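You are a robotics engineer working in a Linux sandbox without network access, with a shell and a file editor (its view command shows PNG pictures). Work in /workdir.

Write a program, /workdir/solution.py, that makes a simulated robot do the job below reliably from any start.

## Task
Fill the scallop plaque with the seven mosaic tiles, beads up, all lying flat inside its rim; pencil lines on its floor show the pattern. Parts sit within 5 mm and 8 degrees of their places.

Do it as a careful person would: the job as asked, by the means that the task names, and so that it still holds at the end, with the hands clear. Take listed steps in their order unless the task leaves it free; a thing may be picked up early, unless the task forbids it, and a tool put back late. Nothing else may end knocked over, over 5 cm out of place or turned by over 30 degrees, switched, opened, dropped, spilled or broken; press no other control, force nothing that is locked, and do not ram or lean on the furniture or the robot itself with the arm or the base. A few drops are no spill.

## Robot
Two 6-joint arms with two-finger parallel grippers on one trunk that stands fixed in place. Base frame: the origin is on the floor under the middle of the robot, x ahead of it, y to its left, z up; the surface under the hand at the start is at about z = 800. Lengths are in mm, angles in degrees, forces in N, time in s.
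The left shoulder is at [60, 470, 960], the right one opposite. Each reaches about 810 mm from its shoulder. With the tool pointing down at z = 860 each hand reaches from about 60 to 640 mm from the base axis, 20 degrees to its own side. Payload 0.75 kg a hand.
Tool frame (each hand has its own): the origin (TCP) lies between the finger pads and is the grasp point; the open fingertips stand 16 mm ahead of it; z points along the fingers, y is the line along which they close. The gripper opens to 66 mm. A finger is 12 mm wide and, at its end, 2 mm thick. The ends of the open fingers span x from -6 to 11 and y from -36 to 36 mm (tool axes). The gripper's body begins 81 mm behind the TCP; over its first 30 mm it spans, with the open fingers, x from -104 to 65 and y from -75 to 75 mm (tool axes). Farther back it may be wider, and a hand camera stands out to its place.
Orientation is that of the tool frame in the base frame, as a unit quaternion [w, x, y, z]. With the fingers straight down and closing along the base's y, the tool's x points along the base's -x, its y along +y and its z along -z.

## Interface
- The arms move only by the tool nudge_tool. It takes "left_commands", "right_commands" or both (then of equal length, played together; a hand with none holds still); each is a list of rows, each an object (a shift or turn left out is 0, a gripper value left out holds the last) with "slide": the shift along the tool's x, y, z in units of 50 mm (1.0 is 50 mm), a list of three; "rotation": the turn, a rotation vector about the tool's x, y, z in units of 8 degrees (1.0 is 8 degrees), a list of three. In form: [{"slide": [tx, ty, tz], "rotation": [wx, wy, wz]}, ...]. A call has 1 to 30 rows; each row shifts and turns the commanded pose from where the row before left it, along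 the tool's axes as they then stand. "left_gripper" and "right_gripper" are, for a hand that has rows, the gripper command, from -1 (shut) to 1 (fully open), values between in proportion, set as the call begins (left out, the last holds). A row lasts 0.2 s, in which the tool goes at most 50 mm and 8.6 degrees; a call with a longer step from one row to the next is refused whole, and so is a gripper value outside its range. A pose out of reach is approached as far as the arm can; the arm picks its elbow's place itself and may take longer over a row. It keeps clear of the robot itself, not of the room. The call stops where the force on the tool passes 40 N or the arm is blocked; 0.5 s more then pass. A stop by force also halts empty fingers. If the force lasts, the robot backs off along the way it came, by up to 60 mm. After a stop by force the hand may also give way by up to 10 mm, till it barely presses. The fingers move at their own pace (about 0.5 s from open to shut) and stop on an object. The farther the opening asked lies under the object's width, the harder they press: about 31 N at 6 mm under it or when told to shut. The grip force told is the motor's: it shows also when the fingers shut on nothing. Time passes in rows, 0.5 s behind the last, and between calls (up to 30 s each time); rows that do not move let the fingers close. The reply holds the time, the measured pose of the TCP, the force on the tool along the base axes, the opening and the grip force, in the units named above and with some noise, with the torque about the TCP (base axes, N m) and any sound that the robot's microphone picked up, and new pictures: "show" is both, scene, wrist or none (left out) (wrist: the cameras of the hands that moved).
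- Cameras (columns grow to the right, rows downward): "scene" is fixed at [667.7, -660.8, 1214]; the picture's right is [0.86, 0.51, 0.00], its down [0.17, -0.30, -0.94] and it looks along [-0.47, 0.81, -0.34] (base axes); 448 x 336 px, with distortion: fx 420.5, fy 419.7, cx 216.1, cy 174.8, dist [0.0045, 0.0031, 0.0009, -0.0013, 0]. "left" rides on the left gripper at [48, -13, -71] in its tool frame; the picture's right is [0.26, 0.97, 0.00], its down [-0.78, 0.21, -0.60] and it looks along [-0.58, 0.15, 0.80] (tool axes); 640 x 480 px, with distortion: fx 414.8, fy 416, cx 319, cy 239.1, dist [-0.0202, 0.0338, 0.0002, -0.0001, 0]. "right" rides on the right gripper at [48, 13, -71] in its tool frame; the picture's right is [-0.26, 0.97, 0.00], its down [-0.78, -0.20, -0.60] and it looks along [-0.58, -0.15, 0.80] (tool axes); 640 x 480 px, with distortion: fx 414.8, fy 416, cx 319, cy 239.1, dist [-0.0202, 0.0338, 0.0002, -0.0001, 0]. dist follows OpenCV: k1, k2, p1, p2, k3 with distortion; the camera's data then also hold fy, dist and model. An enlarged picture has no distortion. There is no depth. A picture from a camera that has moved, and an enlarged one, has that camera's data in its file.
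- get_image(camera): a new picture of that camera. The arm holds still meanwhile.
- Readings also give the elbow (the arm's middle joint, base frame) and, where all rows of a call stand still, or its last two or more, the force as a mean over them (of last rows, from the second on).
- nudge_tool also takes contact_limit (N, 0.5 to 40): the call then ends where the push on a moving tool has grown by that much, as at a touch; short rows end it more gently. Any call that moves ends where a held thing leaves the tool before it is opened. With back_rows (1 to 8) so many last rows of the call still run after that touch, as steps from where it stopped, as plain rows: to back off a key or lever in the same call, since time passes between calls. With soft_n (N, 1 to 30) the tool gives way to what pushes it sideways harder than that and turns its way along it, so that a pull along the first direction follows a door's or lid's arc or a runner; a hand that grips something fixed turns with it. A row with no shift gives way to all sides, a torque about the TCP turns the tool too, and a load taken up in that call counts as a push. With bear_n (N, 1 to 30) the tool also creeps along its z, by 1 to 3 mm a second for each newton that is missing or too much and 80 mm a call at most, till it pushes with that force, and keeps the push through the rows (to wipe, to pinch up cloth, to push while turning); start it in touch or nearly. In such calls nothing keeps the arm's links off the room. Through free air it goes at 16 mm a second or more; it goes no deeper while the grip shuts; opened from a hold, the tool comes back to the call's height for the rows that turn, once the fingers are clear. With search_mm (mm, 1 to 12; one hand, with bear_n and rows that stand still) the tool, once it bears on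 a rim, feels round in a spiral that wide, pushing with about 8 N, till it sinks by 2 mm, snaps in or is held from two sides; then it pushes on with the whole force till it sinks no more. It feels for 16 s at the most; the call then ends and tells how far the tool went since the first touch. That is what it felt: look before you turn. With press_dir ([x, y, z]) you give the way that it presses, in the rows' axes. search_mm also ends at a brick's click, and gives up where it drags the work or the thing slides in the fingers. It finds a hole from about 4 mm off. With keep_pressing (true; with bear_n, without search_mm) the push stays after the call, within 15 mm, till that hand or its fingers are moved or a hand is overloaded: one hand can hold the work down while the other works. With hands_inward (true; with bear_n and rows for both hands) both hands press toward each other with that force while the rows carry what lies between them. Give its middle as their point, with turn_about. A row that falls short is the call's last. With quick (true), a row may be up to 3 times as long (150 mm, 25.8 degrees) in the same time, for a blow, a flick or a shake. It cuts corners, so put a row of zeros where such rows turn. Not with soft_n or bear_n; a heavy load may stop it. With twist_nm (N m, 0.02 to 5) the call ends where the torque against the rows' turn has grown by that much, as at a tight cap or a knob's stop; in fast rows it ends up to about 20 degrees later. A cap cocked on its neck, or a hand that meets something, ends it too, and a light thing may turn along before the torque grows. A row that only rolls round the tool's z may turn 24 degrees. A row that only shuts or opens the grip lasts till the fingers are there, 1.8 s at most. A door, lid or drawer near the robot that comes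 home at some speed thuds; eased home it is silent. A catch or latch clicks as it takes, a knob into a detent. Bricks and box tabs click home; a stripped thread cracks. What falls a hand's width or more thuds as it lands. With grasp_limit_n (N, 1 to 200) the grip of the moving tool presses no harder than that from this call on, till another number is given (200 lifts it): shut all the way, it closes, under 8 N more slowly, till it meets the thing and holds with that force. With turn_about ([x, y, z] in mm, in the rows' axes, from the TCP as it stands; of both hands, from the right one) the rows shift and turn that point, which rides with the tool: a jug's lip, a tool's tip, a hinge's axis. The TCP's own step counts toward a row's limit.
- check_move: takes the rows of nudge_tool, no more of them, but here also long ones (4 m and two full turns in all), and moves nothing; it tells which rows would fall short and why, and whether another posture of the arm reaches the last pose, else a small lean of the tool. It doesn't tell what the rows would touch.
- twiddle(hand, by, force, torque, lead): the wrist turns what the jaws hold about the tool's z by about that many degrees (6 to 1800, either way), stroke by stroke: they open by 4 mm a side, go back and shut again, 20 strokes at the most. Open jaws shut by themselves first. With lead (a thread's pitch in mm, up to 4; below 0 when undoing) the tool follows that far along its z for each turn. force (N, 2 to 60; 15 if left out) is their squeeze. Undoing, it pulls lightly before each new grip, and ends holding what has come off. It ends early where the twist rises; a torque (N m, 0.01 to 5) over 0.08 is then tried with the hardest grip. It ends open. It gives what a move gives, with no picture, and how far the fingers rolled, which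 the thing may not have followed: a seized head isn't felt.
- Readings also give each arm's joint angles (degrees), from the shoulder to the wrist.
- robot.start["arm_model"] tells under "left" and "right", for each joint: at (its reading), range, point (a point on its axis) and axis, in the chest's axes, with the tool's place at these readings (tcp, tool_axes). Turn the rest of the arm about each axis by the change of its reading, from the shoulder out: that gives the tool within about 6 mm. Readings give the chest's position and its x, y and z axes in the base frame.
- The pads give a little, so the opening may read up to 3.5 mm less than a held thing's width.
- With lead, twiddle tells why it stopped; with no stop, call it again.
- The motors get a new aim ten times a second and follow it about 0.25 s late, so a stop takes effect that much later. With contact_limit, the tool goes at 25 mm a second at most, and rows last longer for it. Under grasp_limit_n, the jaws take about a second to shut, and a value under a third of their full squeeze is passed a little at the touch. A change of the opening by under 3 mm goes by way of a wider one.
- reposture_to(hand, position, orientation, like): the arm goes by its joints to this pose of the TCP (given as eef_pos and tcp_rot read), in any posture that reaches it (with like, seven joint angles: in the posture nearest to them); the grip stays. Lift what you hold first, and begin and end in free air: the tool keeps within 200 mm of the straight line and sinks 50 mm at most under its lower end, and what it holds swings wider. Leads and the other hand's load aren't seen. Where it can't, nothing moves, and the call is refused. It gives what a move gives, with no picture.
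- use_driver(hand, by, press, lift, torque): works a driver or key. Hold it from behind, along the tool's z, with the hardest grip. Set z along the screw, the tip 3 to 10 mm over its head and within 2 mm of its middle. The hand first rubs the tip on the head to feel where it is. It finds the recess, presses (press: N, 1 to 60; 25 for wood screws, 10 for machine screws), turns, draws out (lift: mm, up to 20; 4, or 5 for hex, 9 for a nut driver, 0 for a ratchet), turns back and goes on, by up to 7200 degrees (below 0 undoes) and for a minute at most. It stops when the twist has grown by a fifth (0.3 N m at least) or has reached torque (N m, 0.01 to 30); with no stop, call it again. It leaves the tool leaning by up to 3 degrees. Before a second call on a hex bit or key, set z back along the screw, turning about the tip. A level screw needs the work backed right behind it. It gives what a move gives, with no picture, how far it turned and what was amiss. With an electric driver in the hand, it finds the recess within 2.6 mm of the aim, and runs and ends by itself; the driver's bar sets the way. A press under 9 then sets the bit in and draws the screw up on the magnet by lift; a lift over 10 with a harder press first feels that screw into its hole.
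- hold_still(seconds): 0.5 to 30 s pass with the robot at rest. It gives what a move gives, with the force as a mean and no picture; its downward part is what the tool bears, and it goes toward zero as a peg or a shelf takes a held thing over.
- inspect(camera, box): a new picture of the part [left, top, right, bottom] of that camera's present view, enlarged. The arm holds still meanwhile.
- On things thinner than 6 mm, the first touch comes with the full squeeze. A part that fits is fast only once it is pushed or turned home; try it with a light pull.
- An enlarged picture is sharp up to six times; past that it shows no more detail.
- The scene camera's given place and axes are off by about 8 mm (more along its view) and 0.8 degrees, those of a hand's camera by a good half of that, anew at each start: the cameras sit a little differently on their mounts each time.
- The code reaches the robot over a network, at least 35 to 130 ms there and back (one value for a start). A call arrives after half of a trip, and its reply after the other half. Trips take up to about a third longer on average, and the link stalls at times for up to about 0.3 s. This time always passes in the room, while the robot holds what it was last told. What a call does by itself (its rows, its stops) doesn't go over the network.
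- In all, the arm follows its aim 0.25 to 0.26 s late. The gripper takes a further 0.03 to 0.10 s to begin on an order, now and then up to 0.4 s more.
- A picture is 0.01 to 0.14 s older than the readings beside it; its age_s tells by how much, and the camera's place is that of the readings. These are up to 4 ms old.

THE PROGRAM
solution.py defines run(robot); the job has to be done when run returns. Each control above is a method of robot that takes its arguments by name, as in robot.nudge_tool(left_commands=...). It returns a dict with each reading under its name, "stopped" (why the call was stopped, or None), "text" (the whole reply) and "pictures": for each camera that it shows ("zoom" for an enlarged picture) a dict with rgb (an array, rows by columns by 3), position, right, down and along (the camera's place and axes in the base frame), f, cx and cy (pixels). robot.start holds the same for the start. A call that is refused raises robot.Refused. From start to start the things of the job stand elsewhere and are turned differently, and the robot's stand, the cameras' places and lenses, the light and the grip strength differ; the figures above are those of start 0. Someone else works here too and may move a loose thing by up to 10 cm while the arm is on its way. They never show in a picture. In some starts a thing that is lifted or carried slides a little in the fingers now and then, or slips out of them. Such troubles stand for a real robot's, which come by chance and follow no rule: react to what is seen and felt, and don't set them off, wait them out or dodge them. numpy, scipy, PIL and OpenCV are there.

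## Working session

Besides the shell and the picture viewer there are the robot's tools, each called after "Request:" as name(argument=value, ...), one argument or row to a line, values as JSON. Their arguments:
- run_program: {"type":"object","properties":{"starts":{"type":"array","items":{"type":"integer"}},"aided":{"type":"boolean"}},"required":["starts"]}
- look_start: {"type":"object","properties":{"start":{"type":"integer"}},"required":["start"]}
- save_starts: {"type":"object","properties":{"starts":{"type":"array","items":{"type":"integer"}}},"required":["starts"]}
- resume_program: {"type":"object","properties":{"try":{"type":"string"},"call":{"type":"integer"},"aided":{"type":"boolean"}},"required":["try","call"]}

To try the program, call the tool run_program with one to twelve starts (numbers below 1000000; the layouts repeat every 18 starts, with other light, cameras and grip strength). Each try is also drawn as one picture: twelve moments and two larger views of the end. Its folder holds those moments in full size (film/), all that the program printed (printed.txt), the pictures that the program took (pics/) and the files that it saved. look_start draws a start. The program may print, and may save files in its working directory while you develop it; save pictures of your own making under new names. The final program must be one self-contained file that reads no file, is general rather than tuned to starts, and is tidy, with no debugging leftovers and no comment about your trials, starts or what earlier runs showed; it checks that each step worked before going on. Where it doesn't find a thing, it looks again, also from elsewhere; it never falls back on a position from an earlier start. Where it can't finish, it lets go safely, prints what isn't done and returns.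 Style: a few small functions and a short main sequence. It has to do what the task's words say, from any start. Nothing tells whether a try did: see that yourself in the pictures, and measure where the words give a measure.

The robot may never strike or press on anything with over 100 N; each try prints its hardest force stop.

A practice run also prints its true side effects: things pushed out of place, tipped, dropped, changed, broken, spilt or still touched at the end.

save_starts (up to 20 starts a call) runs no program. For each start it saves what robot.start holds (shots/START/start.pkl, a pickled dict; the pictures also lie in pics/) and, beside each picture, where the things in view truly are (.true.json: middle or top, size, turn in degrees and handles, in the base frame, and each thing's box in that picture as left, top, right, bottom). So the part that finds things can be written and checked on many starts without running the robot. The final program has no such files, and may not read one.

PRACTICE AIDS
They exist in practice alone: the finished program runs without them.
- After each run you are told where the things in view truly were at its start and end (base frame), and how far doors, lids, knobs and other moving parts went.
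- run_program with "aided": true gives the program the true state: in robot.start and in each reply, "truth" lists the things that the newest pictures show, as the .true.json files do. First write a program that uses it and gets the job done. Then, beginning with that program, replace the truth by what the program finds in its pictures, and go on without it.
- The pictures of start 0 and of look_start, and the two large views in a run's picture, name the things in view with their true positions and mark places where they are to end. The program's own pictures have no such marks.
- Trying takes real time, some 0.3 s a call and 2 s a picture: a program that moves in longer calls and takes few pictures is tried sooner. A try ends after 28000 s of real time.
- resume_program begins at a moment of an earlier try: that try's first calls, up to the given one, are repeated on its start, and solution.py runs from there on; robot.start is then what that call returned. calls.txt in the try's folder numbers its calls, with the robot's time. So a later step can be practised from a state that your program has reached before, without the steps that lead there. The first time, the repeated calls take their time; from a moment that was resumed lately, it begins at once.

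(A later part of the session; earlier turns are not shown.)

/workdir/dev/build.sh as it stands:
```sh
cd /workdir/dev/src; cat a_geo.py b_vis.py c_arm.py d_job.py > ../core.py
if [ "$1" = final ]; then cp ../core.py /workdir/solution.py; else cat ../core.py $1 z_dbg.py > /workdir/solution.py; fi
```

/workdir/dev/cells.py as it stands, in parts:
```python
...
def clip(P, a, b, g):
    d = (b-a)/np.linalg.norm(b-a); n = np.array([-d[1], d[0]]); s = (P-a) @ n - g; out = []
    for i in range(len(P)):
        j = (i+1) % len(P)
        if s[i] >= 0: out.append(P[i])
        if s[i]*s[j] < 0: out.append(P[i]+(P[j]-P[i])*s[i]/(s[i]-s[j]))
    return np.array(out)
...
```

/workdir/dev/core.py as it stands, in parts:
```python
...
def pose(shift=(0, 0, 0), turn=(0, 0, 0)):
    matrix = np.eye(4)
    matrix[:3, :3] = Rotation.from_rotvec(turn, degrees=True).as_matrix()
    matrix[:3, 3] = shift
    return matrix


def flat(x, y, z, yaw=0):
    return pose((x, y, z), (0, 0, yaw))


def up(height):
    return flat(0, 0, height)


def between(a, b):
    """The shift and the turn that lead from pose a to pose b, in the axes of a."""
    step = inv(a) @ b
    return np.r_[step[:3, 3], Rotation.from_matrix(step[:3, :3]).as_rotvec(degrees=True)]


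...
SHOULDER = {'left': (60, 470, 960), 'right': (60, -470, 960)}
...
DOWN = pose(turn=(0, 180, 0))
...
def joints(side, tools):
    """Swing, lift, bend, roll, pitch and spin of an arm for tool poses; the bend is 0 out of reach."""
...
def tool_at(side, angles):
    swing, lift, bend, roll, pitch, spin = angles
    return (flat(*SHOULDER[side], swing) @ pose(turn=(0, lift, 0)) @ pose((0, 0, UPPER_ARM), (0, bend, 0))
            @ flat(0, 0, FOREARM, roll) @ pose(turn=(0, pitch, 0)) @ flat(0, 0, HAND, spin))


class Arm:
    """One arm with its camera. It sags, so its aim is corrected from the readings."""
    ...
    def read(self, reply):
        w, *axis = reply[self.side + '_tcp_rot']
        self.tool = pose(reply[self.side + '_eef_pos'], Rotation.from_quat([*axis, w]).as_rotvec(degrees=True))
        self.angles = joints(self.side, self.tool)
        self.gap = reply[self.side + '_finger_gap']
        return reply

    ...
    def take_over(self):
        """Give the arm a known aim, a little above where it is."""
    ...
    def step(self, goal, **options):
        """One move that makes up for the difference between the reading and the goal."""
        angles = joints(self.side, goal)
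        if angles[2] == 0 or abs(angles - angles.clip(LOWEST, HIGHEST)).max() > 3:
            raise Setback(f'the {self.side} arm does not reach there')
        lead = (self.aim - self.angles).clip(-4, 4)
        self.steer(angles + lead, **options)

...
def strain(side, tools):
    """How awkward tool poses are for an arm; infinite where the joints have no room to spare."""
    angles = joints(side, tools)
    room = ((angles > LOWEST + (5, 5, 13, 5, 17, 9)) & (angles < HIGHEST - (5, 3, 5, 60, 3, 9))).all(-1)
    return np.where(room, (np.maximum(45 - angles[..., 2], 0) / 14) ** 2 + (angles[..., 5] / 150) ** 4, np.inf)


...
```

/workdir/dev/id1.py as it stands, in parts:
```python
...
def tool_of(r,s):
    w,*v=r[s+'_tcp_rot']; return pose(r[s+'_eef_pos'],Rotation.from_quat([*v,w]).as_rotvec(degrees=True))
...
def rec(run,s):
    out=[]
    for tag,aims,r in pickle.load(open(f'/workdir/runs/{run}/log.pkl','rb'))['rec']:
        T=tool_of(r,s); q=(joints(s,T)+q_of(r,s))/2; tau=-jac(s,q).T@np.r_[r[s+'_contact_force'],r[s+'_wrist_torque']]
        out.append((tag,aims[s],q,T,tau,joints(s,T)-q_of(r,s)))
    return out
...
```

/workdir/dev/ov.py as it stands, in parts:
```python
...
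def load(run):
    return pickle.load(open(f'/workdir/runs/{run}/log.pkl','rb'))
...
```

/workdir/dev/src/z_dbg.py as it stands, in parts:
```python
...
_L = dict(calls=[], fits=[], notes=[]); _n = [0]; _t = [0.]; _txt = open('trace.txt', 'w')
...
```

```bash
cd /workdir/dev; python3 id1.py 011_start0 left wrist desc0 settle up desc5 | cut -c1-175
```

```text
[-25.28  12.4   97.79   0.16  69.16 -40.49] [ 0.04 -0.03 -0.01 -0.07  0.13  0.02]
wrist     lead [ 0.07 -0.86 -0.06 -0.32  0.35  0.33] dq [ 0.02 -0.    0.02 -0.2   0.27  0.01] err [ 0.43  0.42 -5.45] tau [ 0.06 -0.01 -0.16 -0.01  0.09  0.01]
wrist     lead [ 0.09 -0.84 -0.07  0.03 -0.12 -0.02] dq [-0.03 -0.02  0.01  0.69 -0.61 -0.61] err [-1.54  0.08 -5.36] tau [-0.03  0.21  0.62  0.08  0.13  0.03]
wrist     lead [ 0.07 -0.84 -0.09 -0.18 -0.02  0.5 ] dq [ 0.02 -0.01  0.03 -0.05 -0.1  -0.01] err [-1.23  0.72 -5.56] tau [ 0.17  0.13  0.69  0.02  0.19 -0.01]
wrist     lead [ 0.07 -0.83 -0.17  0.19  0.41 -0.  ] dq [ 0.01 -0.01  0.07 -0.01 -0.02  1.4 ] err [-0.5  -0.8  -5.62] tau [0.08 0.37 1.01 0.08 0.57 0.01]
wrist     lead [ 0.07 -0.86 -0.13  0.17  0.08 -0.41] dq [ 0.    0.04 -0.04  0.02  0.08 -0.11] err [-1.4  -0.23 -5.75] tau [0.18 0.37 0.26 0.16 0.13 0.01]
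wrist     lead [ 0.06 -0.83 -0.19  0.14  0.24 -0.29] dq [ 0.   -0.03  0.06  0.04 -0.07 -0.77] err [-1.11 -0.12 -5.84] tau [ 0.52  0.13  0.5   0.31  0.37 -0.02]
wrist     lead [-0.03 -0.83 -0.22 -0.06  0.32  0.01] dq [ 0.09 -0.    0.03 -0.57  0.04  0.72] err [-0.59  0.7  -6.11] tau [ 0.03  0.04  0.37 -0.02  0.34 -0.  ]
wrist     lead [-0.04 -0.84 -0.23  0.24  0.56 -0.48] dq [ 0.01  0.01  0.01  0.07  0.11 -0.33] err [-0.39 -0.46 -6.28] tau [0.02 0.56 1.45 0.08 0.87 0.04]
wrist     lead [-0.   -0.83 -0.25 -0.09  0.21  0.09] dq [-0.04 -0.    0.02  0.37  0.66 -0.72] err [-1.05  0.74 -5.96] tau [-0.2  -0.16 -0.51 -0.02 -0.05  0.01]
wrist     lead [-0.01 -0.84 -0.25  0.07 -0.05 -0.03] dq [ 0.01  0.01  0.01 -0.02 -0.6   0.93] err [-2.14  0.75 -6.14] tau [-0.04  0.04  0.44 -0.05  0.08 -0.05]
wrist     lead [-0.02 -0.86 -0.23  0.06  0.24 -0.61] dq [ 0.01  0.02 -0.02 -0.43  0.01 -0.38] err [-0.98  0.24 -6.1 ] tau [ 0.26  0.02  0.14 -0.    0.27 -0.07]
wrist     lead [-0.04 -0.84 -0.26 -0.02  0.41 -0.  ] dq [ 0.02 -0.02  0.03 -0.62  0.02  0.54] err [-0.58  0.53 -6.09] tau [-0.09  0.41  0.92 -0.09  0.39 -0.  ]
wrist     lead [-0.   -0.81 -0.24 -0.11 -0.3  -0.28] dq [-0.03 -0.02 -0.02  0.04 -0.06 -0.86] err [-2.94  1.6  -6.17] tau [-0.15 -0.43 -1.68 -0.17 -0.87 -0.04]
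wrist     lead [-0.02 -0.82 -0.28  0.03  0.62  0.24] dq [ 0.01  0.    0.05 -0.03  0.1   0.03] err [-0.16 -0.08 -6.07] tau [-0.25  0.09  0.74 -0.08  0.63  0.03]
wrist     lead [-0.03 -0.86 -0.17  0.56  0.16 -0.48] dq [ 0.01  0.05 -0.11  0.28  0.66  0.  ] err [-1.9  -1.07 -6.05] tau [ 0.13 -0.37 -0.92  0.18 -0.25  0.04]
wrist     lead [-0.02 -0.87 -0.17  0.01 -0.04  0.19] dq [-0.01  0.01 -0.    0.53  0.02 -0.17] err [-1.85  0.83 -6.16] tau [-0.28 -0.21 -0.67 -0.08 -0.22  0.03]
wrist     lead [-0.05 -0.86 -0.18  0.05 -0.1  -0.26] dq [ 0.03 -0.02  0.01 -0.1  -0.03  1.02] err [-1.92  1.13 -6.07] tau [0.21 0.03 0.11 0.07 0.04 0.01]
wrist     lead [-0.01 -0.84 -0.19 -0.14 -0.15 -0.21] dq [-0.04 -0.02  0.01 -0.54 -1.16 -0.8 ] err [-1.87  1.37 -6.  ] tau [ 0.03 -0.14  0.23 -0.06  0.03 -0.05]
wrist     lead [-0.04 -0.87 -0.17  0.01  0.17  0.29] dq [ 0.03  0.03 -0.02  0.44  0.03  0.6 ] err [-0.93  0.59 -6.15] tau [0.09 0.25 0.98 0.12 0.5  0.03]
wrist     lead [-0.02 -0.82 -0.21 -0.02 -0.06 -0.19] dq [-0.02 -0.05  0.05 -0.15  0.38 -0.64] err [-2.02  1.17 -5.93] tau [-0.04 -0.32 -0.67 -0.12 -0.09 -0.05]
wrist     lead [-0.05 -0.82 -0.21  0.3   0.19  0.06] dq [ 0.03  0.01 -0.    0.26  0.56  0.78] err [-1.42  0.03 -5.96] tau [-0.1   0.01  0.84  0.02  0.74  0.03]
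wrist     lead [-0.04 -0.85 -0.16 -0.05 -0.23 -0.14] dq [-0.    0.03 -0.05  0.13 -0.85 -1.11] err [-1.85  1.54 -5.89] tau [-0.02 -0.3  -0.47 -0.07 -0.33 -0.03]
wrist     lead [-0.14 -0.86 -0.16  0.19 -0.17 -0.44] dq [ 0.1   0.01  0.   -0.87  0.    1.53] err [-1.84  1.11 -5.99] tau [-0.2   0.06  0.14 -0.11  0.01 -0.02]
wrist     lead [-0.14 -0.86 -0.15  0.25 -0.07 -0.88] dq [-0.01  0.   -0.   -0.05  0.   -0.12] err [-1.51  0.83 -5.97] tau [ 0.04  0.09 -0.05 -0.09 -0.11 -0.06]
wrist     lead [-0.13 -0.84 -0.18  0.18 -0.23 -0.11] dq [-0.01 -0.03  0.02  1.29 -0.1  -0.01] err [-2.22  1.3  -5.92] tau [-0.14  0.1   0.08  0.01 -0.18  0.03]
wrist     lead [-0.1  -0.9  -0.12  0.03  0.03 -0.15] dq [-0.03  0.06 -0.06  0.04  0.26 -0.8 ] err [-0.95  0.91 -6.05] tau [-0.08 -0.33 -0.2   0.05  0.23  0.  ]
wrist     lead [-0.09 -0.83 -0.19 -0.09 -0.39  0.16] dq [-0.01 -0.07  0.07 -0.79 -0.09  0.26] err [-2.54  1.93 -5.9 ] tau [-0.01 -0.49 -1.44 -0.07 -0.65  0.01]
wrist     lead [-0.06 -0.85 -0.15  0.07  0.38 -0.08] dq [-0.02  0.02 -0.03  0.26  0.58 -0.07] err [ 0.14  0.36 -5.76] tau [-0.38  0.05  0.28 -0.09  0.33  0.04]
wrist     lead [-0.06 -0.83 -0.13  0.02  0.08  0.24] dq [ 0.   -0.02 -0.02 -0.61  0.42  0.02] err [-1.08  1.05 -5.75] tau [-0.47 -0.41 -0.95 -0.35 -0.28 -0.02]
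wrist     lead [-0.05 -0.87 -0.04  0.05 -0.21 -0.33] dq [-0.01  0.04 -0.09  0.02 -0.91  0.04] err [-1.46  1.07 -5.47] tau [-0.33  0.14 -0.15 -0.24 -0.35 -0.02]
desc0     lead [-0.23  0.57  0.97  0.33 -1.73 -0.29] dq [-0.    0.05  0.01  0.03 -0.21 -0.02] err [0.21 0.47 7.89] tau [-0.32  1.1   1.13 -0.16  0.02 -0.01]
settle    lead [-0.23  0.58  0.93  0.33 -1.7  -0.3 ] dq [ 0.   -0.01  0.04 -0.   -0.03  0.  ] err [0.01 0.57 7.59] tau [ 0.26  0.88  0.48  0.11 -0.3   0.02]
desc0     lead [-0.21  0.61  1.05  0.33 -1.85 -0.28] dq [-0.02  0.11  0.02  0.   -0.13 -0.02] err [0.31 0.17 8.69] tau [-0.31  0.81  0.64 -0.17 -0.16 -0.03]
settle    lead [-0.2   0.62  1.    0.33 -1.82 -0.27] dq [-0.   -0.01  0.05  0.   -0.04 -0.  ] err [0.01 0.27 8.39] tau [ 0.07  1.04  0.9   0.04 -0.1  -0.03]
desc0     lead [-0.2   0.57  1.08  0.33 -1.89 -0.27] dq [-0.    0.2   0.07 -0.   -0.21 -0.  ] err [0.41 0.07 8.59] tau [0.17 1.23 1.31 0.11 0.09 0.  ]
settle    lead [-0.2   0.52  1.04  0.33 -1.8  -0.27] dq [ 0.    0.05  0.04 -0.   -0.09  0.  ] err [0.21 0.17 8.19] tau [-0.04  0.84  0.63  0.01 -0.16  0.03]
desc0     lead [-0.21  0.64  1.19  0.33 -2.02 -0.28] dq [ 0.01  0.02 -0.01 -0.   -0.06  0.01] err [0.41 0.17 9.49] tau [ 0.19  1.17  1.39  0.08  0.16 -0.01]
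settle    lead [-0.21  0.65  1.09  0.33 -1.98 -0.28] dq [-0.   -0.01  0.1   0.   -0.04 -0.  ] err [0.11 0.27 9.19] tau [-0.14  1.24  1.29 -0.1   0.08 -0.02]
desc0     lead [-0.24  0.58  1.03  0.35 -1.72 -0.38] dq [ 0.03  0.22  0.2  -0.02 -0.54  0.1 ] err [0.81 0.17 8.39] tau [-0.2   1.07  1.21 -0.12  0.11 -0.04]
settle    lead [-0.23  0.55  1.01  0.33 -1.75 -0.36] dq [-0.01  0.03  0.01  0.02  0.04 -0.02] err [0.41 0.37 7.89] tau [-0.23  1.4   1.48 -0.09  0.13  0.02]
desc0     lead [-0.2   0.49  1.08  0.33 -1.76 -0.33] dq [-0.03  0.21  0.07  0.   -0.28 -0.03] err [ 0.71 -0.13  7.89] tau [ 0.2   1.2   0.68  0.11 -0.31  0.01]
settle    lead [-0.2   0.48  1.05  0.33 -1.73 -0.33] dq [ 0.    0.    0.03 -0.   -0.03  0.  ] err [ 0.61 -0.03  7.59] tau [-0.28  0.64  0.6  -0.1  -0.08  0.  ]
desc0     lead [-0.2   0.57  1.04  0.33 -1.85 -0.33] dq [-0.01  0.06  0.15  0.   -0.16 -0.01] err [ 0.41 -0.03  8.49] tau [0.07 1.44 1.89 0.08 0.35 0.02]
settle    lead [-0.19  0.58  0.99  0.33 -1.81 -0.32] dq [-0.   -0.01  0.05  0.   -0.04 -0.  ] err [0.11 0.07 8.19] tau [-0.19  0.82  0.75 -0.14 -0.07 -0.02]
desc0     lead [-0.22  0.51  1.13  0.33 -1.83 -0.35] dq [ 0.02  0.22 -0.   -0.   -0.26  0.03] err [0.81 0.07 8.29] tau [ 0.15  1.26  1.19  0.09 -0.02  0.  ]
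settle    lead [-0.22  0.51  1.04  0.33 -1.79 -0.29] dq [ 0.    0.    0.09  0.   -0.04 -0.06] err [0.61 0.17 7.89] tau [-0.11  1.05  0.86 -0.01 -0.11  0.05]
desc0     lead [-0.2   0.66  1.    0.33 -1.9  -0.28] dq [-0.01 -0.    0.17  0.   -0.17 -0.01] err [0.21 0.17 8.79] tau [-0.02  1.46  1.56 -0.01  0.14  0.02]
settle    lead [-0.21  0.47  0.97  0.37 -1.79 -0.31] dq [ 0.01  0.19  0.03 -0.04 -0.12  0.03] err [0.11 0.07 7.49] tau [ 0.27  1.21  0.78  0.16 -0.22  0.01]
desc0     lead [-0.24  0.56  1.07  0.39 -1.84 -0.34] dq [ 0.03  0.07  0.03 -0.02 -0.23  0.04] err [0.61 0.07 8.49] tau [0.27 1.39 1.38 0.16 0.04 0.03]
settle    lead [-0.22  0.42  1.03  0.37 -1.79 -0.31] dq [-0.02  0.14  0.04  0.02 -0.05 -0.03] err [ 0.51 -0.03  7.49] tau [-0.15  1.1   0.99 -0.02 -0.05  0.03]
desc0     lead [-0.2   0.46  1.14  0.33 -1.84 -0.28] dq [-0.02  0.11  0.02  0.04 -0.23 -0.03] err [ 1.01 -0.23  8.09] tau [-0.02  1.    1.27 -0.01  0.16  0.02]
settle    lead [-0.23  0.47  1.02  0.33 -1.73 -0.31] dq [ 0.03 -0.    0.12 -0.   -0.12  0.03] err [0.81 0.27 7.49] tau [ 0.27  1.2   1.17  0.11 -0.   -0.02]
desc0     lead [-0.21  0.51  1.03  0.3  -1.64 -0.27] dq [-0.03  0.11  0.12  0.04 -0.37 -0.04] err [1.01 0.07 7.69] tau [-0.11  0.87  0.94 -0.09  0.02 -0.04]
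settle    lead [-0.22  0.43  0.99  0.33 -1.66 -0.3 ] dq [ 0.01  0.08  0.05 -0.04  0.03  0.03] err [0.81 0.07 7.39] tau [-0.28  1.08  1.28 -0.12  0.14  0.  ]
up        lead [-0.24 -0.17  0.43  0.38 -1.27 -0.4 ] dq [ 0.02  0.    0.04 -0.05  0.74  0.1 ] err [-1.79  1.27  0.99] tau [ 0.13 -0.55 -0.45  0.01  0.14 -0.01]
up        lead [-0.08 -0.75  0.29  0.19 -1.59 -0.19] dq [-0.16 -0.01 -0.41  0.19  1.44 -0.21] err [-4.19  2.17 -3.01] tau [-0.53 -1.44 -2.23 -0.16 -0.57  0.06]
up        lead [-0.06 -1.27  0.35  0.18 -1.48 -0.17] dq [-0.02 -0.04 -0.63  0.01  1.03 -0.02] err [-3.99  1.87 -6.11] tau [-0.23 -1.71 -1.44 -0.05  0.07  0.01]
up        lead [-0.03 -1.28  0.33  0.13 -1.54 -0.11] dq [-0.03 -0.54 -0.57  0.05  1.19 -0.06] err [-4.29  1.97 -6.11] tau [ 0.07 -1.38 -1.18  0.09  0.1   0.03]
up        lead [-0.   -1.21  0.13  0.13 -1.41 -0.08] dq [-0.03 -0.59 -0.41 -0.    1.   -0.03] err [-4.89  1.87 -6.61] tau [-0.03 -1.47 -1.34  0.06  0.03  0.02]
up        lead [-0.04 -1.39  0.38  0.18 -1.43 -0.13] dq [ 0.03 -0.32 -0.87 -0.05  1.16  0.06] err [-3.69  1.37 -6.61] tau [-0.14 -1.58 -1.26  0.02  0.18  0.04]
up        lead [-0.07 -1.39  0.32  0.21 -1.48 -0.18] dq [ 0.03 -0.48 -0.6  -0.03  1.18  0.05] err [-3.89  1.67 -6.91] tau [-0.16 -1.65 -1.09 -0.04  0.32  0.01]
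up        lead [-0.01 -1.36  0.38  0.12 -1.5  -0.08] dq [-0.06 -0.48 -0.73  0.09  1.15 -0.09] err [-3.59  1.37 -6.41] tau [ 0.09 -1.58 -1.25  0.1   0.2  -0.01]
desc5     lead [-0.04 -1.    0.88  0.15 -1.83 -0.12] dq [ 0.03 -0.06 -0.04 -0.02 -0.43  0.04] err [-2.09  0.87 -1.71] tau [ 0.07 -0.41  0.66  0.08  0.46 -0.01]
desc5     lead [-0.01 -0.67  1.31  0.12 -2.03 -0.08] dq [-0.03 -0.01  0.01  0.03 -0.55 -0.04] err [-0.19 -0.23  2.19] tau [-0.13  0.47  1.64 -0.06  0.7   0.  ]
desc5     lead [-0.05 -0.31  1.18  0.18 -1.82 -0.14] dq [ 0.04 -0.04  0.57 -0.06 -0.96  0.06] err [-0.09 -0.13  3.69] tau [ 0.    0.78  1.36  0.04  0.29 -0.01]
desc5     lead [-0.01 -0.01  1.49  0.08 -2.01 -0.09] dq [-0.04  0.03  0.11  0.1  -0.56 -0.06] err [ 0.91 -0.73  6.79] tau [ 0.05  0.73  1.18  0.01  0.23 -0.01]
desc5     lead [-0.01  0.29  1.42  0.06 -2.06 -0.03] dq [-0.01  0.04  0.49  0.02 -0.71 -0.06] err [ 0.71 -0.63  8.59] tau [0.11 1.03 1.18 0.09 0.05 0.01]
desc5     lead [-0.02  0.14  1.45  0.1  -2.09 -0.06] dq [ 0.01  0.5   0.37 -0.03 -0.72  0.03] err [ 1.01 -0.83  7.99] tau [-0.26  1.24  1.01 -0.1  -0.14  0.01]
desc5     lead [-0.01  0.17  1.6   0.06 -2.12 -0.03] dq [-0.01  0.33  0.25  0.04 -0.73 -0.03] err [ 1.61 -1.03  8.39] tau [-0.08  1.42  1.59 -0.06  0.17 -0.01]
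desc5     lead [-0.    0.27  1.51  0.07 -2.19 -0.02] dq [-0.01  0.27  0.47  0.   -0.69 -0.01] err [ 1.21 -0.93  8.89] tau [-0.06  1.    1.12  0.04  0.06  0.04]
desc5     lead [-0.02  0.13  1.52  0.07 -2.05 -0.04] dq [ 0.02  0.53  0.37 -0.   -0.89  0.02] err [ 1.91 -1.03  7.99] tau [-0.16  1.56  1.45 -0.03  0.01  0.03]
desc5     lead [-0.08  0.26  1.5   0.12 -2.08 -0.13] dq [ 0.06  0.26  0.39 -0.06 -0.73  0.09] err [ 1.71 -0.53  8.49] tau [0.28 0.92 1.12 0.16 0.08 0.  ]
desc5     lead [-0.02  0.12  1.43  0.05 -2.08 -0.04] dq [-0.06  0.53  0.43  0.08 -0.75 -0.09] err [ 1.41 -0.63  7.39] tau [-0.05  0.87  0.79 -0.01 -0.06 -0.01]
desc5     lead [-0.03  0.14  1.48  0.05 -2.15 -0.04] dq [ 0.01  0.39  0.29  0.   -0.68  0.01] err [ 1.61 -0.63  7.79] tau [ 0.31  0.88  0.63  0.15 -0.18  0.02]
```

```bash
cd /workdir/dev; python3 id1.py 011_start0 right desc up desc5 j0 j2 | cut -c1-175
```

```text
[24.5  33.53 67.38  0.07 78.15 11.03] [ 0.01 -0.16  0.18 -0.05 -0.09  0.06]
desc      lead [ 0.07 -0.4   0.34 -0.11 -0.59  0.07] dq [-0.01  0.03  0.25  0.02 -0.18 -0.01] err [-0.43 -0.54 -1.35] tau [-0.33  1.16  1.32 -0.1   0.29  0.02]
desc      lead [ 0.05 -0.42  0.21 -0.11 -0.44  0.05] dq [ 0.02  0.08  0.33 -0.   -0.41  0.02] err [-0.73 -0.34 -2.15] tau [ 0.18  1.34  1.56  0.11  0.37 -0.02]
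desc      lead [ 0.06 -0.36  0.2  -0.09 -0.39  0.05] dq [-0.   -0.    0.21 -0.02 -0.31  0.  ] err [-0.53 -0.44 -1.75] tau [-0.24  1.26  1.2  -0.07  0.14  0.02]
desc      lead [ 0.06 -0.41  0.26 -0.09 -0.4   0.05] dq [ 0.    0.11  0.13  0.   -0.24  0.  ] err [-0.33 -0.34 -2.05] tau [-0.33  1.7   1.56 -0.11  0.22  0.02]
desc      lead [ 0.06 -0.43  0.38 -0.09 -0.49  0.05] dq [ 0.    0.09  0.07  0.   -0.16  0.  ] err [-0.13 -0.24 -1.45] tau [0.1  1.49 1.7  0.08 0.4  0.03]
desc      lead [ 0.06 -0.59  0.35 -0.07 -0.53  0.05] dq [-0.    0.21  0.23 -0.02 -0.22  0.  ] err [-0.33 -0.54 -2.65] tau [ 0.02  0.61  0.18  0.09 -0.32  0.03]
desc      lead [ 0.07 -0.49  0.44 -0.09 -0.49  0.06] dq [-0.01 -0.03  0.1   0.02 -0.3  -0.01] err [ 0.07 -0.34 -1.65] tau [ 0.16  1.37  1.39  0.05  0.24 -0.01]
desc      lead [ 0.05 -0.54  0.58 -0.09 -0.59  0.05] dq [ 0.01  0.12  0.04 -0.   -0.16  0.01] err [ 0.37  0.06 -1.15] tau [-0.33  1.41  1.4  -0.09  0.19  0.02]
desc      lead [ 0.04 -0.6   0.56 -0.05 -0.58  0.02] dq [ 0.02  0.13  0.2  -0.04 -0.26  0.02] err [ 0.17 -0.04 -2.05] tau [-0.45  1.61  1.18 -0.15 -0.03  0.04]
desc      lead [ 0.05 -0.61  0.63 -0.09 -0.57  0.04] dq [-0.01  0.07  0.12  0.04 -0.27 -0.02] err [ 0.57  0.26 -1.65] tau [0.06 1.8  1.64 0.09 0.23 0.03]
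desc      lead [ 0.02 -0.56  0.48 -0.05 -0.58  0.  ] dq [ 0.03  0.03  0.34 -0.04 -0.24  0.04] err [-0.13  0.16 -1.95] tau [-0.11  1.18  1.32 -0.03  0.29 -0.01]
desc      lead [ 0.03 -0.56  0.24 -0.07 -0.45  0.02] dq [-0.01  0.07  0.42  0.02 -0.39 -0.02] err [-0.83 -0.24 -3.05] tau [-0.15  1.13  1.48  0.02  0.42  0.03]
desc      lead [ 0.05 -0.51  0.32 -0.11 -0.47  0.05] dq [-0.02  0.02  0.09  0.04 -0.23 -0.03] err [-0.33 -0.14 -2.25] tau [-0.39  1.31  1.46 -0.1   0.32  0.01]
desc      lead [ 0.05 -0.44  0.41 -0.11 -0.62  0.05] dq [ 0.    0.    0.09 -0.   -0.1   0.  ] err [-0.43 -0.14 -1.25] tau [0.12 1.16 1.09 0.08 0.12 0.04]
desc      lead [ 0.06 -0.56  0.47 -0.11 -0.56  0.06] dq [-0.    0.19  0.12  0.   -0.31 -0.  ] err [-0.03 -0.04 -1.95] tau [-0.24  1.12  1.01 -0.08  0.05  0.01]
desc      lead [ 0.08 -0.55  0.54 -0.17 -0.62  0.09] dq [-0.02  0.07  0.1   0.06 -0.19 -0.04] err [ 0.07  0.06 -1.35] tau [0.09 1.8  1.82 0.07 0.37 0.03]
desc      lead [ 0.06 -0.57  0.64 -0.11 -0.71  0.06] dq [ 0.02  0.1   0.08 -0.06 -0.16  0.04] err [ 0.17  0.06 -0.95] tau [-0.3   1.5   1.31 -0.09  0.13  0.  ]
desc      lead [ 0.05 -0.54  0.58 -0.11 -0.64  0.05] dq [ 0.    0.04  0.23  0.   -0.32  0.  ] err [ 0.07  0.06 -1.45] tau [0.   1.77 1.78 0.01 0.33 0.01]
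desc      lead [ 0.05 -0.51  0.66 -0.11 -0.79  0.05] dq [ 0.    0.05  0.09 -0.   -0.1   0.  ] err [-0.03  0.06 -0.45] tau [-0.37  1.58  1.48 -0.19  0.2  -0.02]
desc      lead [ 0.08 -0.57  0.68 -0.17 -0.69  0.1 ] dq [-0.03  0.14  0.15  0.06 -0.35 -0.05] err [ 0.47  0.16 -0.85] tau [-0.27  1.81  1.77 -0.08  0.33  0.04]
up        lead [-0.03 -0.17  0.24 -0.09 -1.03 -0.19] dq [-0.01  0.03 -0.04  0.02  0.5  -0.02] err [-2.48 -0.65 -0.18] tau [ 0.01 -0.34 -0.89 -0.03 -0.34 -0.01]
up        lead [-0.04 -0.55  0.02 -0.07 -0.99 -0.2 ] dq [ 0.01 -0.01 -0.36 -0.02  0.93  0.02] err [-3.98 -1.35 -4.48] tau [ 0.06 -1.67 -2.95  0.07 -1.25  0.02]
up        lead [-0.03 -0.89 -0.32 -0.07 -0.74 -0.19] dq [-0.01 -0.04 -0.26 -0.    0.73 -0.01] err [-4.88 -1.95 -8.78] tau [ 0.19 -1.94 -2.5   0.04 -0.82 -0.02]
up        lead [-0.01 -1.26  0.   -0.11 -0.95 -0.17] dq [-0.02  0.01 -0.94  0.04  1.19 -0.03] err [ -3.98  -1.55 -10.08] tau [-0.17 -2.37 -2.37 -0.08 -0.53 -0.02]
up        lead [-0.01 -1.53 -0.12 -0.1  -0.84 -0.16] dq [-0.01 -0.07 -0.52 -0.    0.88 -0.  ] err [ -4.38  -1.85 -12.98] tau [ 0.16 -2.29 -1.8   0.07 -0.11  0.01]
up        lead [-0.02 -1.81 -0.15 -0.1  -0.91 -0.18] dq [ 0.02 -0.04 -0.65 -0.    1.07  0.02] err [ -4.98  -1.85 -15.28] tau [ 0.41 -2.24 -1.5   0.17  0.09 -0.02]
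up        lead [-0.03 -1.72 -0.25 -0.08 -0.8  -0.19] dq [ 0.01 -0.39 -0.61 -0.02  0.9   0.01] err [ -4.78  -1.75 -15.08] tau [ 0.27 -2.78 -2.02  0.13 -0.05  0.02]
up        lead [-0.03 -1.8  -0.17 -0.08 -0.85 -0.2 ] dq [ 0.   -0.2  -0.81 -0.    1.06  0.  ] err [ -4.28  -1.45 -15.28] tau [ 0.01 -2.19 -1.46 -0.02  0.1  -0.02]
desc5     lead [-0.02 -1.52  0.4  -0.12 -1.53 -0.17] dq [-0.02 -0.09 -0.08  0.04  0.   -0.03] err [ -3.98  -1.35 -10.28] tau [-0.06 -0.86  0.08 -0.04  0.34 -0.04]
desc5     lead [-0.02 -1.33  0.91 -0.07 -1.53 -0.14] dq [ 0.01  0.01 -0.03 -0.05 -0.67 -0.03] err [-1.58 -0.55 -6.08] tau [-0.44 -0.06  1.54 -0.22  1.04 -0.04]
desc5     lead [-0.02 -1.13  1.12 -0.07 -1.61 -0.19] dq [-0.    0.    0.26  0.   -0.59  0.06] err [-0.68 -0.15 -3.18] tau [-0.02  0.82  2.6  -0.04  1.45 -0.05]
desc5     lead [-0.02 -0.89  1.04 -0.09 -1.49 -0.18] dq [-0.01 -0.03  0.54  0.02 -0.78 -0.01] err [-0.78 -0.15 -1.58] tau [0.05 0.95 2.37 0.04 1.21 0.03]
desc5     lead [-0.01 -0.64  1.09 -0.11 -1.47 -0.12] dq [-0.   -0.02  0.39  0.02 -0.69 -0.07] err [-0.38  0.15  0.12] tau [-0.49  1.38  2.6  -0.21  1.16 -0.02]
desc5     lead [-0.03 -0.41  1.15 -0.07 -1.65 -0.15] dq [ 0.02 -0.    0.37 -0.04 -0.48  0.03] err [-0.58  0.15  2.72] tau [-0.09  1.04  1.53  0.03  0.5   0.01]
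desc5     lead [-0.02 -0.26  1.2  -0.1  -1.52 -0.13] dq [-0.01  0.08  0.38  0.02 -0.78 -0.02] err [0.32 0.45 4.22] tau [-0.12  1.32  1.76 -0.07  0.56 -0.03]
desc5     lead [-0.02 -0.09  1.39 -0.06 -1.67 -0.2 ] dq [ 0.01  0.08  0.21 -0.04 -0.5   0.07] err [0.92 0.55 6.62] tau [-0.46  1.18  1.27 -0.23  0.26 -0.02]
desc5     lead [-0.02 -0.05  1.43 -0.06 -1.76 -0.2 ] dq [-0.01  0.21  0.35  0.   -0.56 -0.01] err [0.92 0.45 6.82] tau [-0.1   1.58  1.5  -0.05  0.23 -0.02]
desc5     lead [-0.02  0.02  1.41 -0.06 -1.81 -0.2 ] dq [ 0.01  0.19  0.41 -0.   -0.6   0.01] err [0.72 0.45 7.32] tau [-0.07  1.67  1.46 -0.06  0.16 -0.02]
desc5     lead [ 0.02 -0.11  1.55 -0.06 -1.81 -0.2 ] dq [-0.05  0.41  0.24 -0.   -0.64  0.  ] err [1.42 0.85 7.12] tau [-0.03  1.46  1.49  0.    0.31  0.01]
desc5     lead [ 0.03 -0.13  1.49 -0.08 -1.83 -0.19] dq [-0.01  0.29  0.43  0.02 -0.62 -0.02] err [1.02 0.65 6.52] tau [-0.02  1.34  1.49 -0.07  0.36 -0.05]
j0        lead [ 0.04 -0.16  1.48 -0.1  -1.85 -0.17] dq [-0.01  0.03  0.01  0.02  0.02 -0.02] err [0.82 0.45 6.02] tau [ 0.33  1.19  1.3   0.12  0.29 -0.01]
j0        lead [ 0.31 -0.15  1.38 -0.1  -1.82  0.05] dq [-0.   -0.01  0.1   0.   -0.04 -0.22] err [ 1.53 -1.63  5.72] tau [-0.19  1.41  1.07 -0.05  0.07 -0.02]
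j0        lead [ 0.28 -0.19  1.35 -0.11 -1.84  0.02] dq [0.29 0.05 0.03 0.02 0.03 0.02] err [ 1.35 -1.41  5.12] tau [0.35 1.41 1.88 0.18 0.64 0.01]
j0        lead [ 0.19 -0.22  1.3  -0.11 -1.82  0.04] dq [ 0.36  0.03  0.05 -0.   -0.03 -0.01] err [ 0.88 -1.08  5.02] tau [-0.08  0.48 -0.8   0.01 -0.7   0.  ]
j0        lead [-0.07 -0.27  1.34 -0.13 -1.86  0.22] dq [-0.01  0.05 -0.04  0.02  0.05 -0.18] err [-0.05  0.89  4.62] tau [-0.16  0.33 -1.01 -0.01 -0.81  0.  ]
j0        lead [-0.07 -0.29  1.23 -0.11 -1.73  0.15] dq [-0.27  0.02  0.11 -0.02 -0.14  0.07] err [-0.27  0.97  4.02] tau [ 0.43  0.69  0.17  0.23 -0.15  0.02]
j0        lead [-0.05 -0.34  1.27 -0.08 -1.79  0.16] dq [-0.29  0.05 -0.04 -0.04  0.06 -0.02] err [-0.18  0.55  3.62] tau [-0.36  0.12 -1.21 -0.12 -0.83  0.  ]
j0        lead [-0.09 -0.39  1.22 -0.12 -1.62  0.19] dq [-0.23  0.05  0.06  0.04 -0.18 -0.03] err [-0.09  1.03  3.12] tau [-0.39  0.87  0.8  -0.06  0.04  0.05]
j0        lead [-0.06 -0.42  1.25 -0.14 -1.66  0.17] dq [-0.29  0.04 -0.03  0.02  0.05  0.02] err [-0.18  1.02  2.82] tau [-0.28  0.38  0.35 -0.04 -0.07  0.03]
j0        lead [-0.11 -0.42  1.17 -0.12 -1.48  0.16] dq [-0.22  0.    0.08 -0.02 -0.18  0.01] err [0.04 1.22 2.52] tau [-0.01  0.75  0.89  0.04  0.15  0.01]
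j0        lead [ 0.15 -0.42  1.12 -0.12 -1.44  0.05] dq [ 0.01 -0.01  0.04 -0.   -0.03  0.11] err [ 0.72 -0.78  2.22] tau [ 0.05  0.64  0.36  0.12 -0.13  0.03]
j0        lead [ 0.19 -0.47  1.21 -0.14 -1.92  0.04] dq [ 0.23  0.05 -0.09  0.01  0.47  0.01] err [-0.29 -1.17  2.22] tau [-0.4  -0.78 -2.98 -0.11 -1.68  0.  ]
j0        lead [ 0.17 -0.52  1.27 -0.12 -1.86  0.08] dq [ 0.28  0.06 -0.06 -0.02 -0.05 -0.04] err [ 0.22 -1.15  2.22] tau [ 0.37 -0.35 -2.22  0.19 -1.32  0.02]
j0        lead [ 0.2  -0.52  1.26 -0.11 -1.86  0.05] dq [ 0.24 -0.01  0.01 -0.   -0.    0.02] err [ 0.13 -1.13  2.22] tau [ 0.36 -0.22 -1.5   0.18 -1.03 -0.01]
j0        lead [ 0.2  -0.51  1.29 -0.11 -1.85 -0.01] dq [ 0.27 -0.01 -0.03 -0.   -0.01  0.06] err [ 0.15 -1.41  2.22] tau [ 0.49  0.26 -0.41  0.29 -0.48  0.06]
j0        lead [ 0.26 -0.52  1.25 -0.11 -1.85  0.06] dq [ 0.21  0.01  0.04 -0.   -0.   -0.06] err [ 0.38 -1.68  2.12] tau [ 0.2   0.83  0.35  0.14 -0.2  -0.03]
j0        lead [ 0.01 -0.51  1.22 -0.17 -1.81  0.1 ] dq [-0.02 -0.    0.03  0.06 -0.04 -0.04] err [-0.55  0.29  1.92] tau [-0.05  0.71 -0.27  0.07 -0.61  0.04]
j0        lead [-0.14 -0.53  1.29 -0.17 -1.81  0.1 ] dq [-0.12  0.02 -0.07  0.    0.   -0.  ] err [-0.87  1.37  1.82] tau [ 0.34  0.02 -0.9   0.18 -0.72 -0.03]
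j0        lead [-0.   -0.63  1.36 -0.24 -1.89  0.08] dq [-0.4   0.1  -0.07  0.07  0.08  0.02] err [-0.38  0.55  1.72] tau [-0.08  0.07 -0.03  0.01 -0.06  0.02]
j0        lead [ 0.   -0.61  1.29 -0.24 -1.84  0.2 ] dq [-0.27 -0.02  0.07  0.   -0.05 -0.12] err [-0.59  0.63  1.82] tau [0.09 0.17 0.26 0.09 0.08 0.  ]
j0        lead [ 0.07 -0.61  1.27 -0.25 -1.81  0.2 ] dq [-0.33  0.    0.03  0.   -0.03 -0.  ] err [-0.38 -0.08  1.52] tau [-0.2  -0.41 -1.61  0.01 -0.95  0.03]
j0        lead [ 0.07 -0.62  1.28 -0.25 -1.86  0.32] dq [-0.27  0.01 -0.01  0.    0.06 -0.12] err [-0.36  0.12  1.52] tau [-0.09  0.44  0.33  0.05  0.02  0.  ]
j0        lead [ 0.34 -0.62  1.28 -0.25 -1.81  0.32] dq [ 0.    0.    0.    0.   -0.05  0.  ] err [ 0.52 -1.88  1.52] tau [ 0.03  0.21 -0.44  0.11 -0.41  0.04]
j0        lead [ 0.33 -0.64  1.29 -0.25 -1.8   0.14] dq [ 0.27  0.02 -0.01 -0.   -0.01  0.18] err [ 0.71 -1.97  1.32] tau [ 0.18  0.32 -0.04  0.17 -0.21  0.07]
j2        lead [ 0.07 -0.67  1.31  0.08 -1.85  0.05] dq [ 0.53  0.03 -0.02 -0.33  0.04  0.1 ] err [ 0.12 -0.95  1.02] tau [ 0.09  0.07 -0.09  0.03 -0.13  0.02]
j2        lead [ 0.08 -0.64  1.25  0.06 -1.47  0.06] dq [-0.01 -0.03  0.56  0.02 -0.38 -0.01] err [ 1.07 -0.53  0.92] tau [0.32 0.36 0.33 0.17 0.13 0.01]
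j2        lead [ 0.09 -0.64  1.53  0.03 -1.46  0.14] dq [-0.01 -0.01  0.22  0.04 -0.01 -0.08] err [2.34 0.2  2.3 ] tau [-0.23  1.29  2.31 -0.07  1.17  0.03]
j2        lead [ 0.04 -0.72  1.67  0.11 -1.69  0.  ] dq [ 0.05  0.08  0.36 -0.08  0.23  0.14] err [2.24 0.44 2.65] tau [ 0.28  0.79  0.86  0.09  0.47 -0.01]
j2        lead [ 0.06 -0.71  1.16  0.07 -1.91  0.1 ] dq [-0.03 -0.01  0.01  0.04  0.21 -0.1 ] err [-0.96 -1.2   0.3 ] tau [ 0.14 -1.31 -3.17  0.15 -1.57  0.06]
j2        lead [ 0.07 -0.68  0.73 -0.13 -1.86  0.09] dq [-0.01 -0.03 -0.07  0.2  -0.05  0.01] err [-3.13 -1.63 -1.58] tau [-0.06 -0.93 -2.27  0.06 -1.41  0.01]
j2        lead [ 0.06 -0.71  1.03 -0.07 -1.89  0.01] dq [ 0.01  0.03 -0.81 -0.05  0.03  0.08] err [-1.78 -1.25 -0.58] tau [ 0.16 -0.63 -1.98  0.1  -1.28  0.  ]
j2        lead [ 0.05 -0.71  0.75 -0.18 -1.82 -0.04] dq [ 0.01 -0.01 -0.22  0.11 -0.07  0.05] err [-2.82 -1.07 -1.8 ] tau [-0.11 -1.05 -2.94  0.03 -1.77  0.04]
j2        lead [ 0.06 -0.74  1.28 -0.01 -1.91  0.  ] dq [-0.01  0.04 -1.03 -0.17  0.09 -0.04] err [-0.53 -0.77  0.35] tau [ 0.53 -1.04 -3.03  0.17 -1.64  0.05]
j2        lead [ 0.04 -0.71  1.31 -0.1  -2.02 -0.07] dq [ 0.02 -0.03 -0.53  0.09  0.11  0.07] err [-1.03 -0.26  0.68] tau [ 0.3  -0.04 -1.    0.19 -0.86  0.01]
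j2        lead [ 0.08 -0.71  1.64 -0.16 -1.78 -0.  ] dq [-0.04  0.    0.18  0.06 -0.25 -0.06] err [1.37 0.53 2.45] tau [-0.24  1.23  2.14 -0.03  0.88  0.04]
j2        lead [ 0.07 -0.73  1.64 -0.12 -1.76 -0.02] dq [ 0.01  0.02  0.5  -0.04 -0.02  0.02] err [1.58 0.43 2.1 ] tau [-0.29  1.34  2.27 -0.08  0.95  0.02]
j2        lead [ 0.06 -0.76  1.39 -0.11 -1.69 -0.04] dq [ 0.02  0.03  0.75 -0.   -0.07  0.02] err [0.62 0.25 0.62] tau [-0.16  1.42  2.25 -0.    0.89  0.05]
j2        lead [ 0.07 -0.76  1.69 -0.15 -1.65 -0.02] dq [-0.01 -0.    0.21  0.04 -0.04 -0.02] err [1.97 0.97 2.12] tau [-0.14  1.38  1.89  0.02  0.84  0.04]
j2        lead [ 0.05 -0.77  1.45 -0.13 -1.51 -0.04] dq [ 0.02  0.01  0.74 -0.02 -0.14  0.02] err [1.14 0.7  0.7 ] tau [-0.15  0.67  1.4  -0.07  0.89 -0.01]
j2        lead [ 0.08 -0.77  1.35 -0.16 -1.51 -0.  ] dq [-0.03  0.    0.6   0.04 -0.01 -0.04] err [0.84 0.34 0.25] tau [-0.18  0.87  2.07 -0.02  1.04 -0.  ]
j2        lead [ 0.08 -0.76  0.84 -0.21 -1.55 -0.  ] dq [ 0.   -0.01  0.01  0.05  0.04  0.  ] err [-1.76 -0.8  -2.2 ] tau [-0.12 -0.62 -0.96  0.01 -0.37 -0.01]
j2        lead [ 0.08 -0.78  0.58 -0.04 -1.69 -0.03] dq [-0.    0.01 -0.24 -0.18  0.14  0.03] err [-3.23 -2.03 -3.58] tau [ 0.37 -1.46 -2.66  0.09 -1.42  0.02]
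j2        lead [ 0.07 -0.77  0.77 -0.2  -1.61 -0.01] dq [ 0.01 -0.   -0.69  0.16 -0.08 -0.02] err [-2.28 -1.05 -2.68] tau [-0.42 -0.6  -1.34 -0.1  -0.9   0.03]
j2        lead [ 0.07 -0.76  0.69 -0.02 -1.61 -0.04] dq [-0.   -0.01 -0.42 -0.18  0.01  0.03] err [-2.42 -1.67 -2.9 ] tau [ 0.21 -1.3  -3.05  0.03 -1.57 -0.  ]
j2        lead [ 0.06 -0.79  0.9  -0.12 -1.74 -0.04] dq [ 0.02  0.03 -0.71  0.09  0.13  0.  ] err [-2.13 -0.97 -2.35] tau [ 0.1  -1.54 -3.31  0.08 -1.64 -0.01]
j2        lead [ 0.06 -0.74  0.66 -0.01 -1.79 -0.11] dq [-0.01 -0.05 -0.27 -0.11  0.05  0.06] err [-3.13 -1.96 -2.92] tau [-0.1  -0.95 -2.03 -0.06 -1.23  0.02]
j2        lead [ 0.07 -0.78  1.15 -0.05 -1.67 -0.08] dq [-0.01  0.04  0.01  0.04 -0.12 -0.02] err [-0.43 -0.57 -0.25] tau [0.06 0.88 0.97 0.11 0.18 0.05]
j2        lead [ 0.06 -0.8   1.46 -0.01 -1.58 -0.11] dq [ 0.01  0.02  0.19 -0.04 -0.09  0.02] err [1.38 0.13 1.  ] tau [0.14 1.22 2.18 0.15 0.92 0.06]
```

```bash
cd /workdir/dev; cat > id2.py <<'EOF'
from id1 import *
for run in ('011_start0','011_start9','011_start3'):
  for s in ('left','right'):
    R=rec(run,s); 
    def L(tag): return np.array([a-q for t,a,q,*_ in R if t==tag])
    def E(tag): return np.array([T[:3,3]-tool_at(s,a)[:3,3] for t,a,q,T,*_ in R if t==tag])
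    upl,dn=L('up')[-3:].mean(0),L('desc5')[-4:].mean(0)
    print(run,s,R[0][2],'half',abs(upl-dn)/2,'desc lead',L('desc')[5:].mean(0))
    print('    desc sd of diff/1.41',np.diff(E('desc'),axis=0).std(0)/1.41,'sd',E('desc')[3:].std(0),'desc5',np.diff(E('desc5')[-5:],axis=0).std(0)/1.41,'repo',np.diff(E('repo'),axis=0).std(0)/1.41)
    out=[]
    for tag,js in (('wrist',(3,4,5)),('j0',(0,)),('j2',(2,))):
        idx=[i for i,r in enumerate(R) if r[0]==tag]
        for j in js:
            dq=np.array([R[i][2][j]-R[i-1][2][j] for i in idx]); l=np.array([R[i][1][j]-R[i][2][j] for i in idx])
            p,m=l[dq>.15],l[dq<-.15]; out.append('j%d half %.2f sd %.2f'%(j,(p.mean()-m.mean())/2,np.sqrt((p.var()+m.var())/2)))
    print('    ',*out,sep=' | ')
EOF
python3 id2.py
```

```text
011_start0 left [-25.28  12.4   97.79   0.16  69.16 -40.49] half [0.   0.77 0.56 0.05 0.31 0.03] desc lead [ 0.13 -0.18  0.21 -0.11 -0.23  0.17]
    desc sd of diff/1.41 [0.21 0.18 0.27] sd [0.35 0.27 0.37] desc5 [0.28 0.18 0.52] repo [0.19 0.1  0.3 ]
     | j3 half 0.09 sd 0.17 | j4 half 0.16 sd 0.11 | j5 half 0.08 sd 0.21 | j0 half 0.13 sd 0.08 | j2 half 0.39 sd 0.12
011_start0 right [24.5  33.53 67.38  0.07 78.15 11.03] half [0.02 0.86 0.83 0.01 0.47 0.  ] desc lead [ 0.05 -0.55  0.5  -0.1  -0.59  0.05]
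    desc sd of diff/1.41 [0.25 0.13 0.52] sd [0.34 0.21 0.64] desc5 [0.29 0.16 0.29] repo [0.13 0.13 0.33]
     | j3 half 0.13 sd 0.14 | j4 half 0.07 sd 0.14 | j5 half 0.15 sd 0.19 | j0 half 0.13 sd 0.06 | j2 half 0.31 sd 0.20
011_start9 left [-25.21  23.05  83.71   0.1   72.92 -43.14] half [0.04 0.96 0.55 0.01 0.3  0.  ] desc lead [ 0.06 -0.42  0.45 -0.02 -0.57 -0.02]
    desc sd of diff/1.41 [0.2  0.13 0.35] sd [0.29 0.28 0.33] desc5 [0.34 0.15 0.36] repo [0.17 0.14 0.26]
     | j3 half 0.08 sd 0.12 | j4 half 0.08 sd 0.11 | j5 half 0.07 sd 0.17 | j0 half 0.16 sd 0.05 | j2 half 0.43 sd 0.17
011_start9 right [ 24.37  53.89  35.22   0.25  91.62 -12.61] half [0.   0.26 0.54 0.   0.3  0.01] desc lead [ 0.13 -2.18  0.18 -0.07 -0.21  0.04]
    desc sd of diff/1.41 [0.26 0.1  0.75] sd [0.37 0.23 1.87] desc5 [0.2 0.1 0.6] repo [0.17 0.1  0.33]
     | j3 half 0.08 sd 0.13 | j4 half 0.12 sd 0.35 | j5 half 0.18 sd 0.15 | j0 half 0.16 sd 0.05 | j2 half 0.01 sd 0.29
011_start3 left [-25.28  20.21  87.66  -0.01  71.6  -44.12] half [0.01 0.9  0.46 0.05 0.23 0.  ] desc lead [ 0.09 -0.41  0.34 -0.01 -0.47  0.05]
    desc sd of diff/1.41 [0.32 0.14 0.31] sd [0.37 0.2  0.53] desc5 [0.35 0.26 0.39] repo [0.13 0.08 0.26]
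     | j3 half 0.15 sd 0.14 | j4 half 0.13 sd 0.19 | j5 half 0.13 sd 0.18 | j0 half 0.16 sd 0.03 | j2 half 0.34 sd 0.19
011_start3 right [24.36 26.95 77.03  0.12 74.8  30.81] half [0.03 1.03 0.46 0.02 0.3  0.01] desc lead [ 0.04 -0.43  0.38 -0.04 -0.46  0.11]
    desc sd of diff/1.41 [0.18 0.13 0.27] sd [0.19 0.19 0.36] desc5 [0.33 0.18 0.59] repo [0.1  0.12 0.28]
     | j3 half 0.14 sd 0.13 | j4 half 0.10 sd 0.18 | j5 half 0.19 sd 0.22 | j0 half 0.19 sd 0.07 | j2 half 0.25 sd 0.14
```

```bash
cd /workdir/dev; cat > src/x_gl.py <<'EOF'
PLAY = np.array((.14, .85, .5, .12, .28, .13))
class Ctl:
    def __init__(s): s.c = np.array((0, -1.3, -.2, 0, 0, 0.))
    def aim(s, v, a, goal):
        s.before = a.angles; q = joints(a.side, goal); s.v = v
        if v == 0: return q + (a.aim - a.angles).clip(-4, 4)
        s.way = np.clip((q - a.angles) / .12, -1, 1)
        return q + s.c + PLAY * s.way
    def learn(s, a, g):
        lead = a.aim - a.angles; m = np.clip((a.angles - s.before) / .12, -1, 1)
        obs = abs(m) * (lead - PLAY * np.sign(m)) + (1 - abs(m)) * s.c.clip(lead - PLAY, lead + PLAY)
        s.c = s.c + g * (obs - s.c)
def run(robot):
    seed = int(abs(robot.start['left_contact_force'][0]*100 + robot.start['right_contact_force'][1]*1000 + robot.start['pictures']['left']['f']*10))
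    rng = np.random.default_rng(seed)
    arms = {s: Arm(robot, s) for s in SHOULDER}; ctl = {s: Ctl() for s in arms}
    for a in arms.values(): a.take_over()
    arms['right'].step(flat(330, -470, 1040) @ DOWN)
    rec = _L['rec'] = []
    def both(tag, goals, v, g, rest=2, pure=False):
        k = {}; aims = {s: ctl[s].aim(v, a, goals[s]) for s, a in arms.items()}
        n = max(int(max(norm(d[:3]) / 35, norm(d[3:]) / 7, abs(aims[s] - a.aim).max() / 7)) + 1 for s, a in arms.items() for d in [between(tool_at(s, a.aim), tool_at(s, aims[s]))])
        for s, a in arms.items():
            if pure:
                T = tool_at(s, a.aim); T[:3, 3] += (goals[s][:3, 3] - a.tool[:3, 3]) * pure; aims[s] = joints(s, T)
            path = [tool_at(s, q) for q in np.linspace(a.aim, aims[s], n + 1)]
            k[s + '_commands'] = [{'slide': (d[:3] / 50).tolist(), 'rotation': (d[3:] / 8 * (not pure)).tolist()} for d in (between(p, q) for p, q in zip(path, path[1:]))] + [{}] * rest
            a.aim = np.array(aims[s])
        r = robot.nudge_tool(**k)
        for s, a in arms.items(): a.read(r); ctl[s].learn(a, g)
        rec.append((tag, {s: a.aim.copy() for s, a in arms.items()}, {k: v for k, v in r.items() if k not in ('pictures', 'text')}, goals))
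    for trial in range(7):
        goal = {}
        for s, a in arms.items():
            while True:
                T = flat(*SHOULDER[s][:2], 870, -20 * (1 if s == 'left' else -1)) @ flat(rng.uniform(300, 640), 0, 0, rng.uniform(-50, 50)) @ DOWN @ pose(turn=(0, rng.choice([0, 0, 9, -9, 17, -17, -24]), 0))
                if strain(s, T) < 3 and strain(s, up(62) @ T) < 4: break
            goal[s] = T
        for variant, (v, g, pure) in enumerate([(0, 1, 0), (1, .7, 0), (1, .4, 0), (1, .7, (.7, .7, 1))]):
            both((trial, variant, 62), {s: up(62) @ goal[s] for s in arms}, 1, 1)
            off = {s: flat(*rng.normal(0, 2, 2), 0) for s in arms}
            both((trial, variant, 40), {s: up(40) @ off[s] @ goal[s] for s in arms}, v, 1)
            for h in (30, 23, 17, 12.5, 9, 5.5, 2):
                both((trial, variant, h), {s: up(h) @ goal[s] for s in arms}, v, g, pure=pure if h < 15 else False)
EOF
sed -i 's/if pure:/if pure is not False and pure != 0:/' src/x_gl.py
sh build.sh x_gl.py; cat > gl1.py <<'EOF'
from id1 import *
import glob
E={}
for run in sorted(glob.glob('/workdir/runs/%s_start*'%sys.argv[1])):
    for tag,aims,r,goals in pickle.load(open(run+'/log.pkl','rb'))['rec']:
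        for s in aims:
            T=tool_of(r,s); G=goals[s]; q=joints(s,G); rad=flat(0,0,0,q[0])[:3,:3]
            e=np.r_[(T[:3,3]-G[:3,3])@rad,G[:3,:3]@between(G,T)[3:]@rad]
            E.setdefault((tag[1],tag[2]),[]).append(np.r_[e,q[2]])
for k,v in sorted(E.items(),key=lambda kv:(kv[0][0],-kv[0][1])):
    v=np.array(v); lat=norm(v[:,:2],axis=1)
    print(k,len(v),'mean',v[:,:3].mean(0),'rms',np.sqrt((v[:,:6]**2).mean(0)),'lat p50/p90/max %.2f %.2f %.2f'%(np.median(lat),np.percentile(lat,90),lat.max()))
EOF
```

```text
(no output)
```

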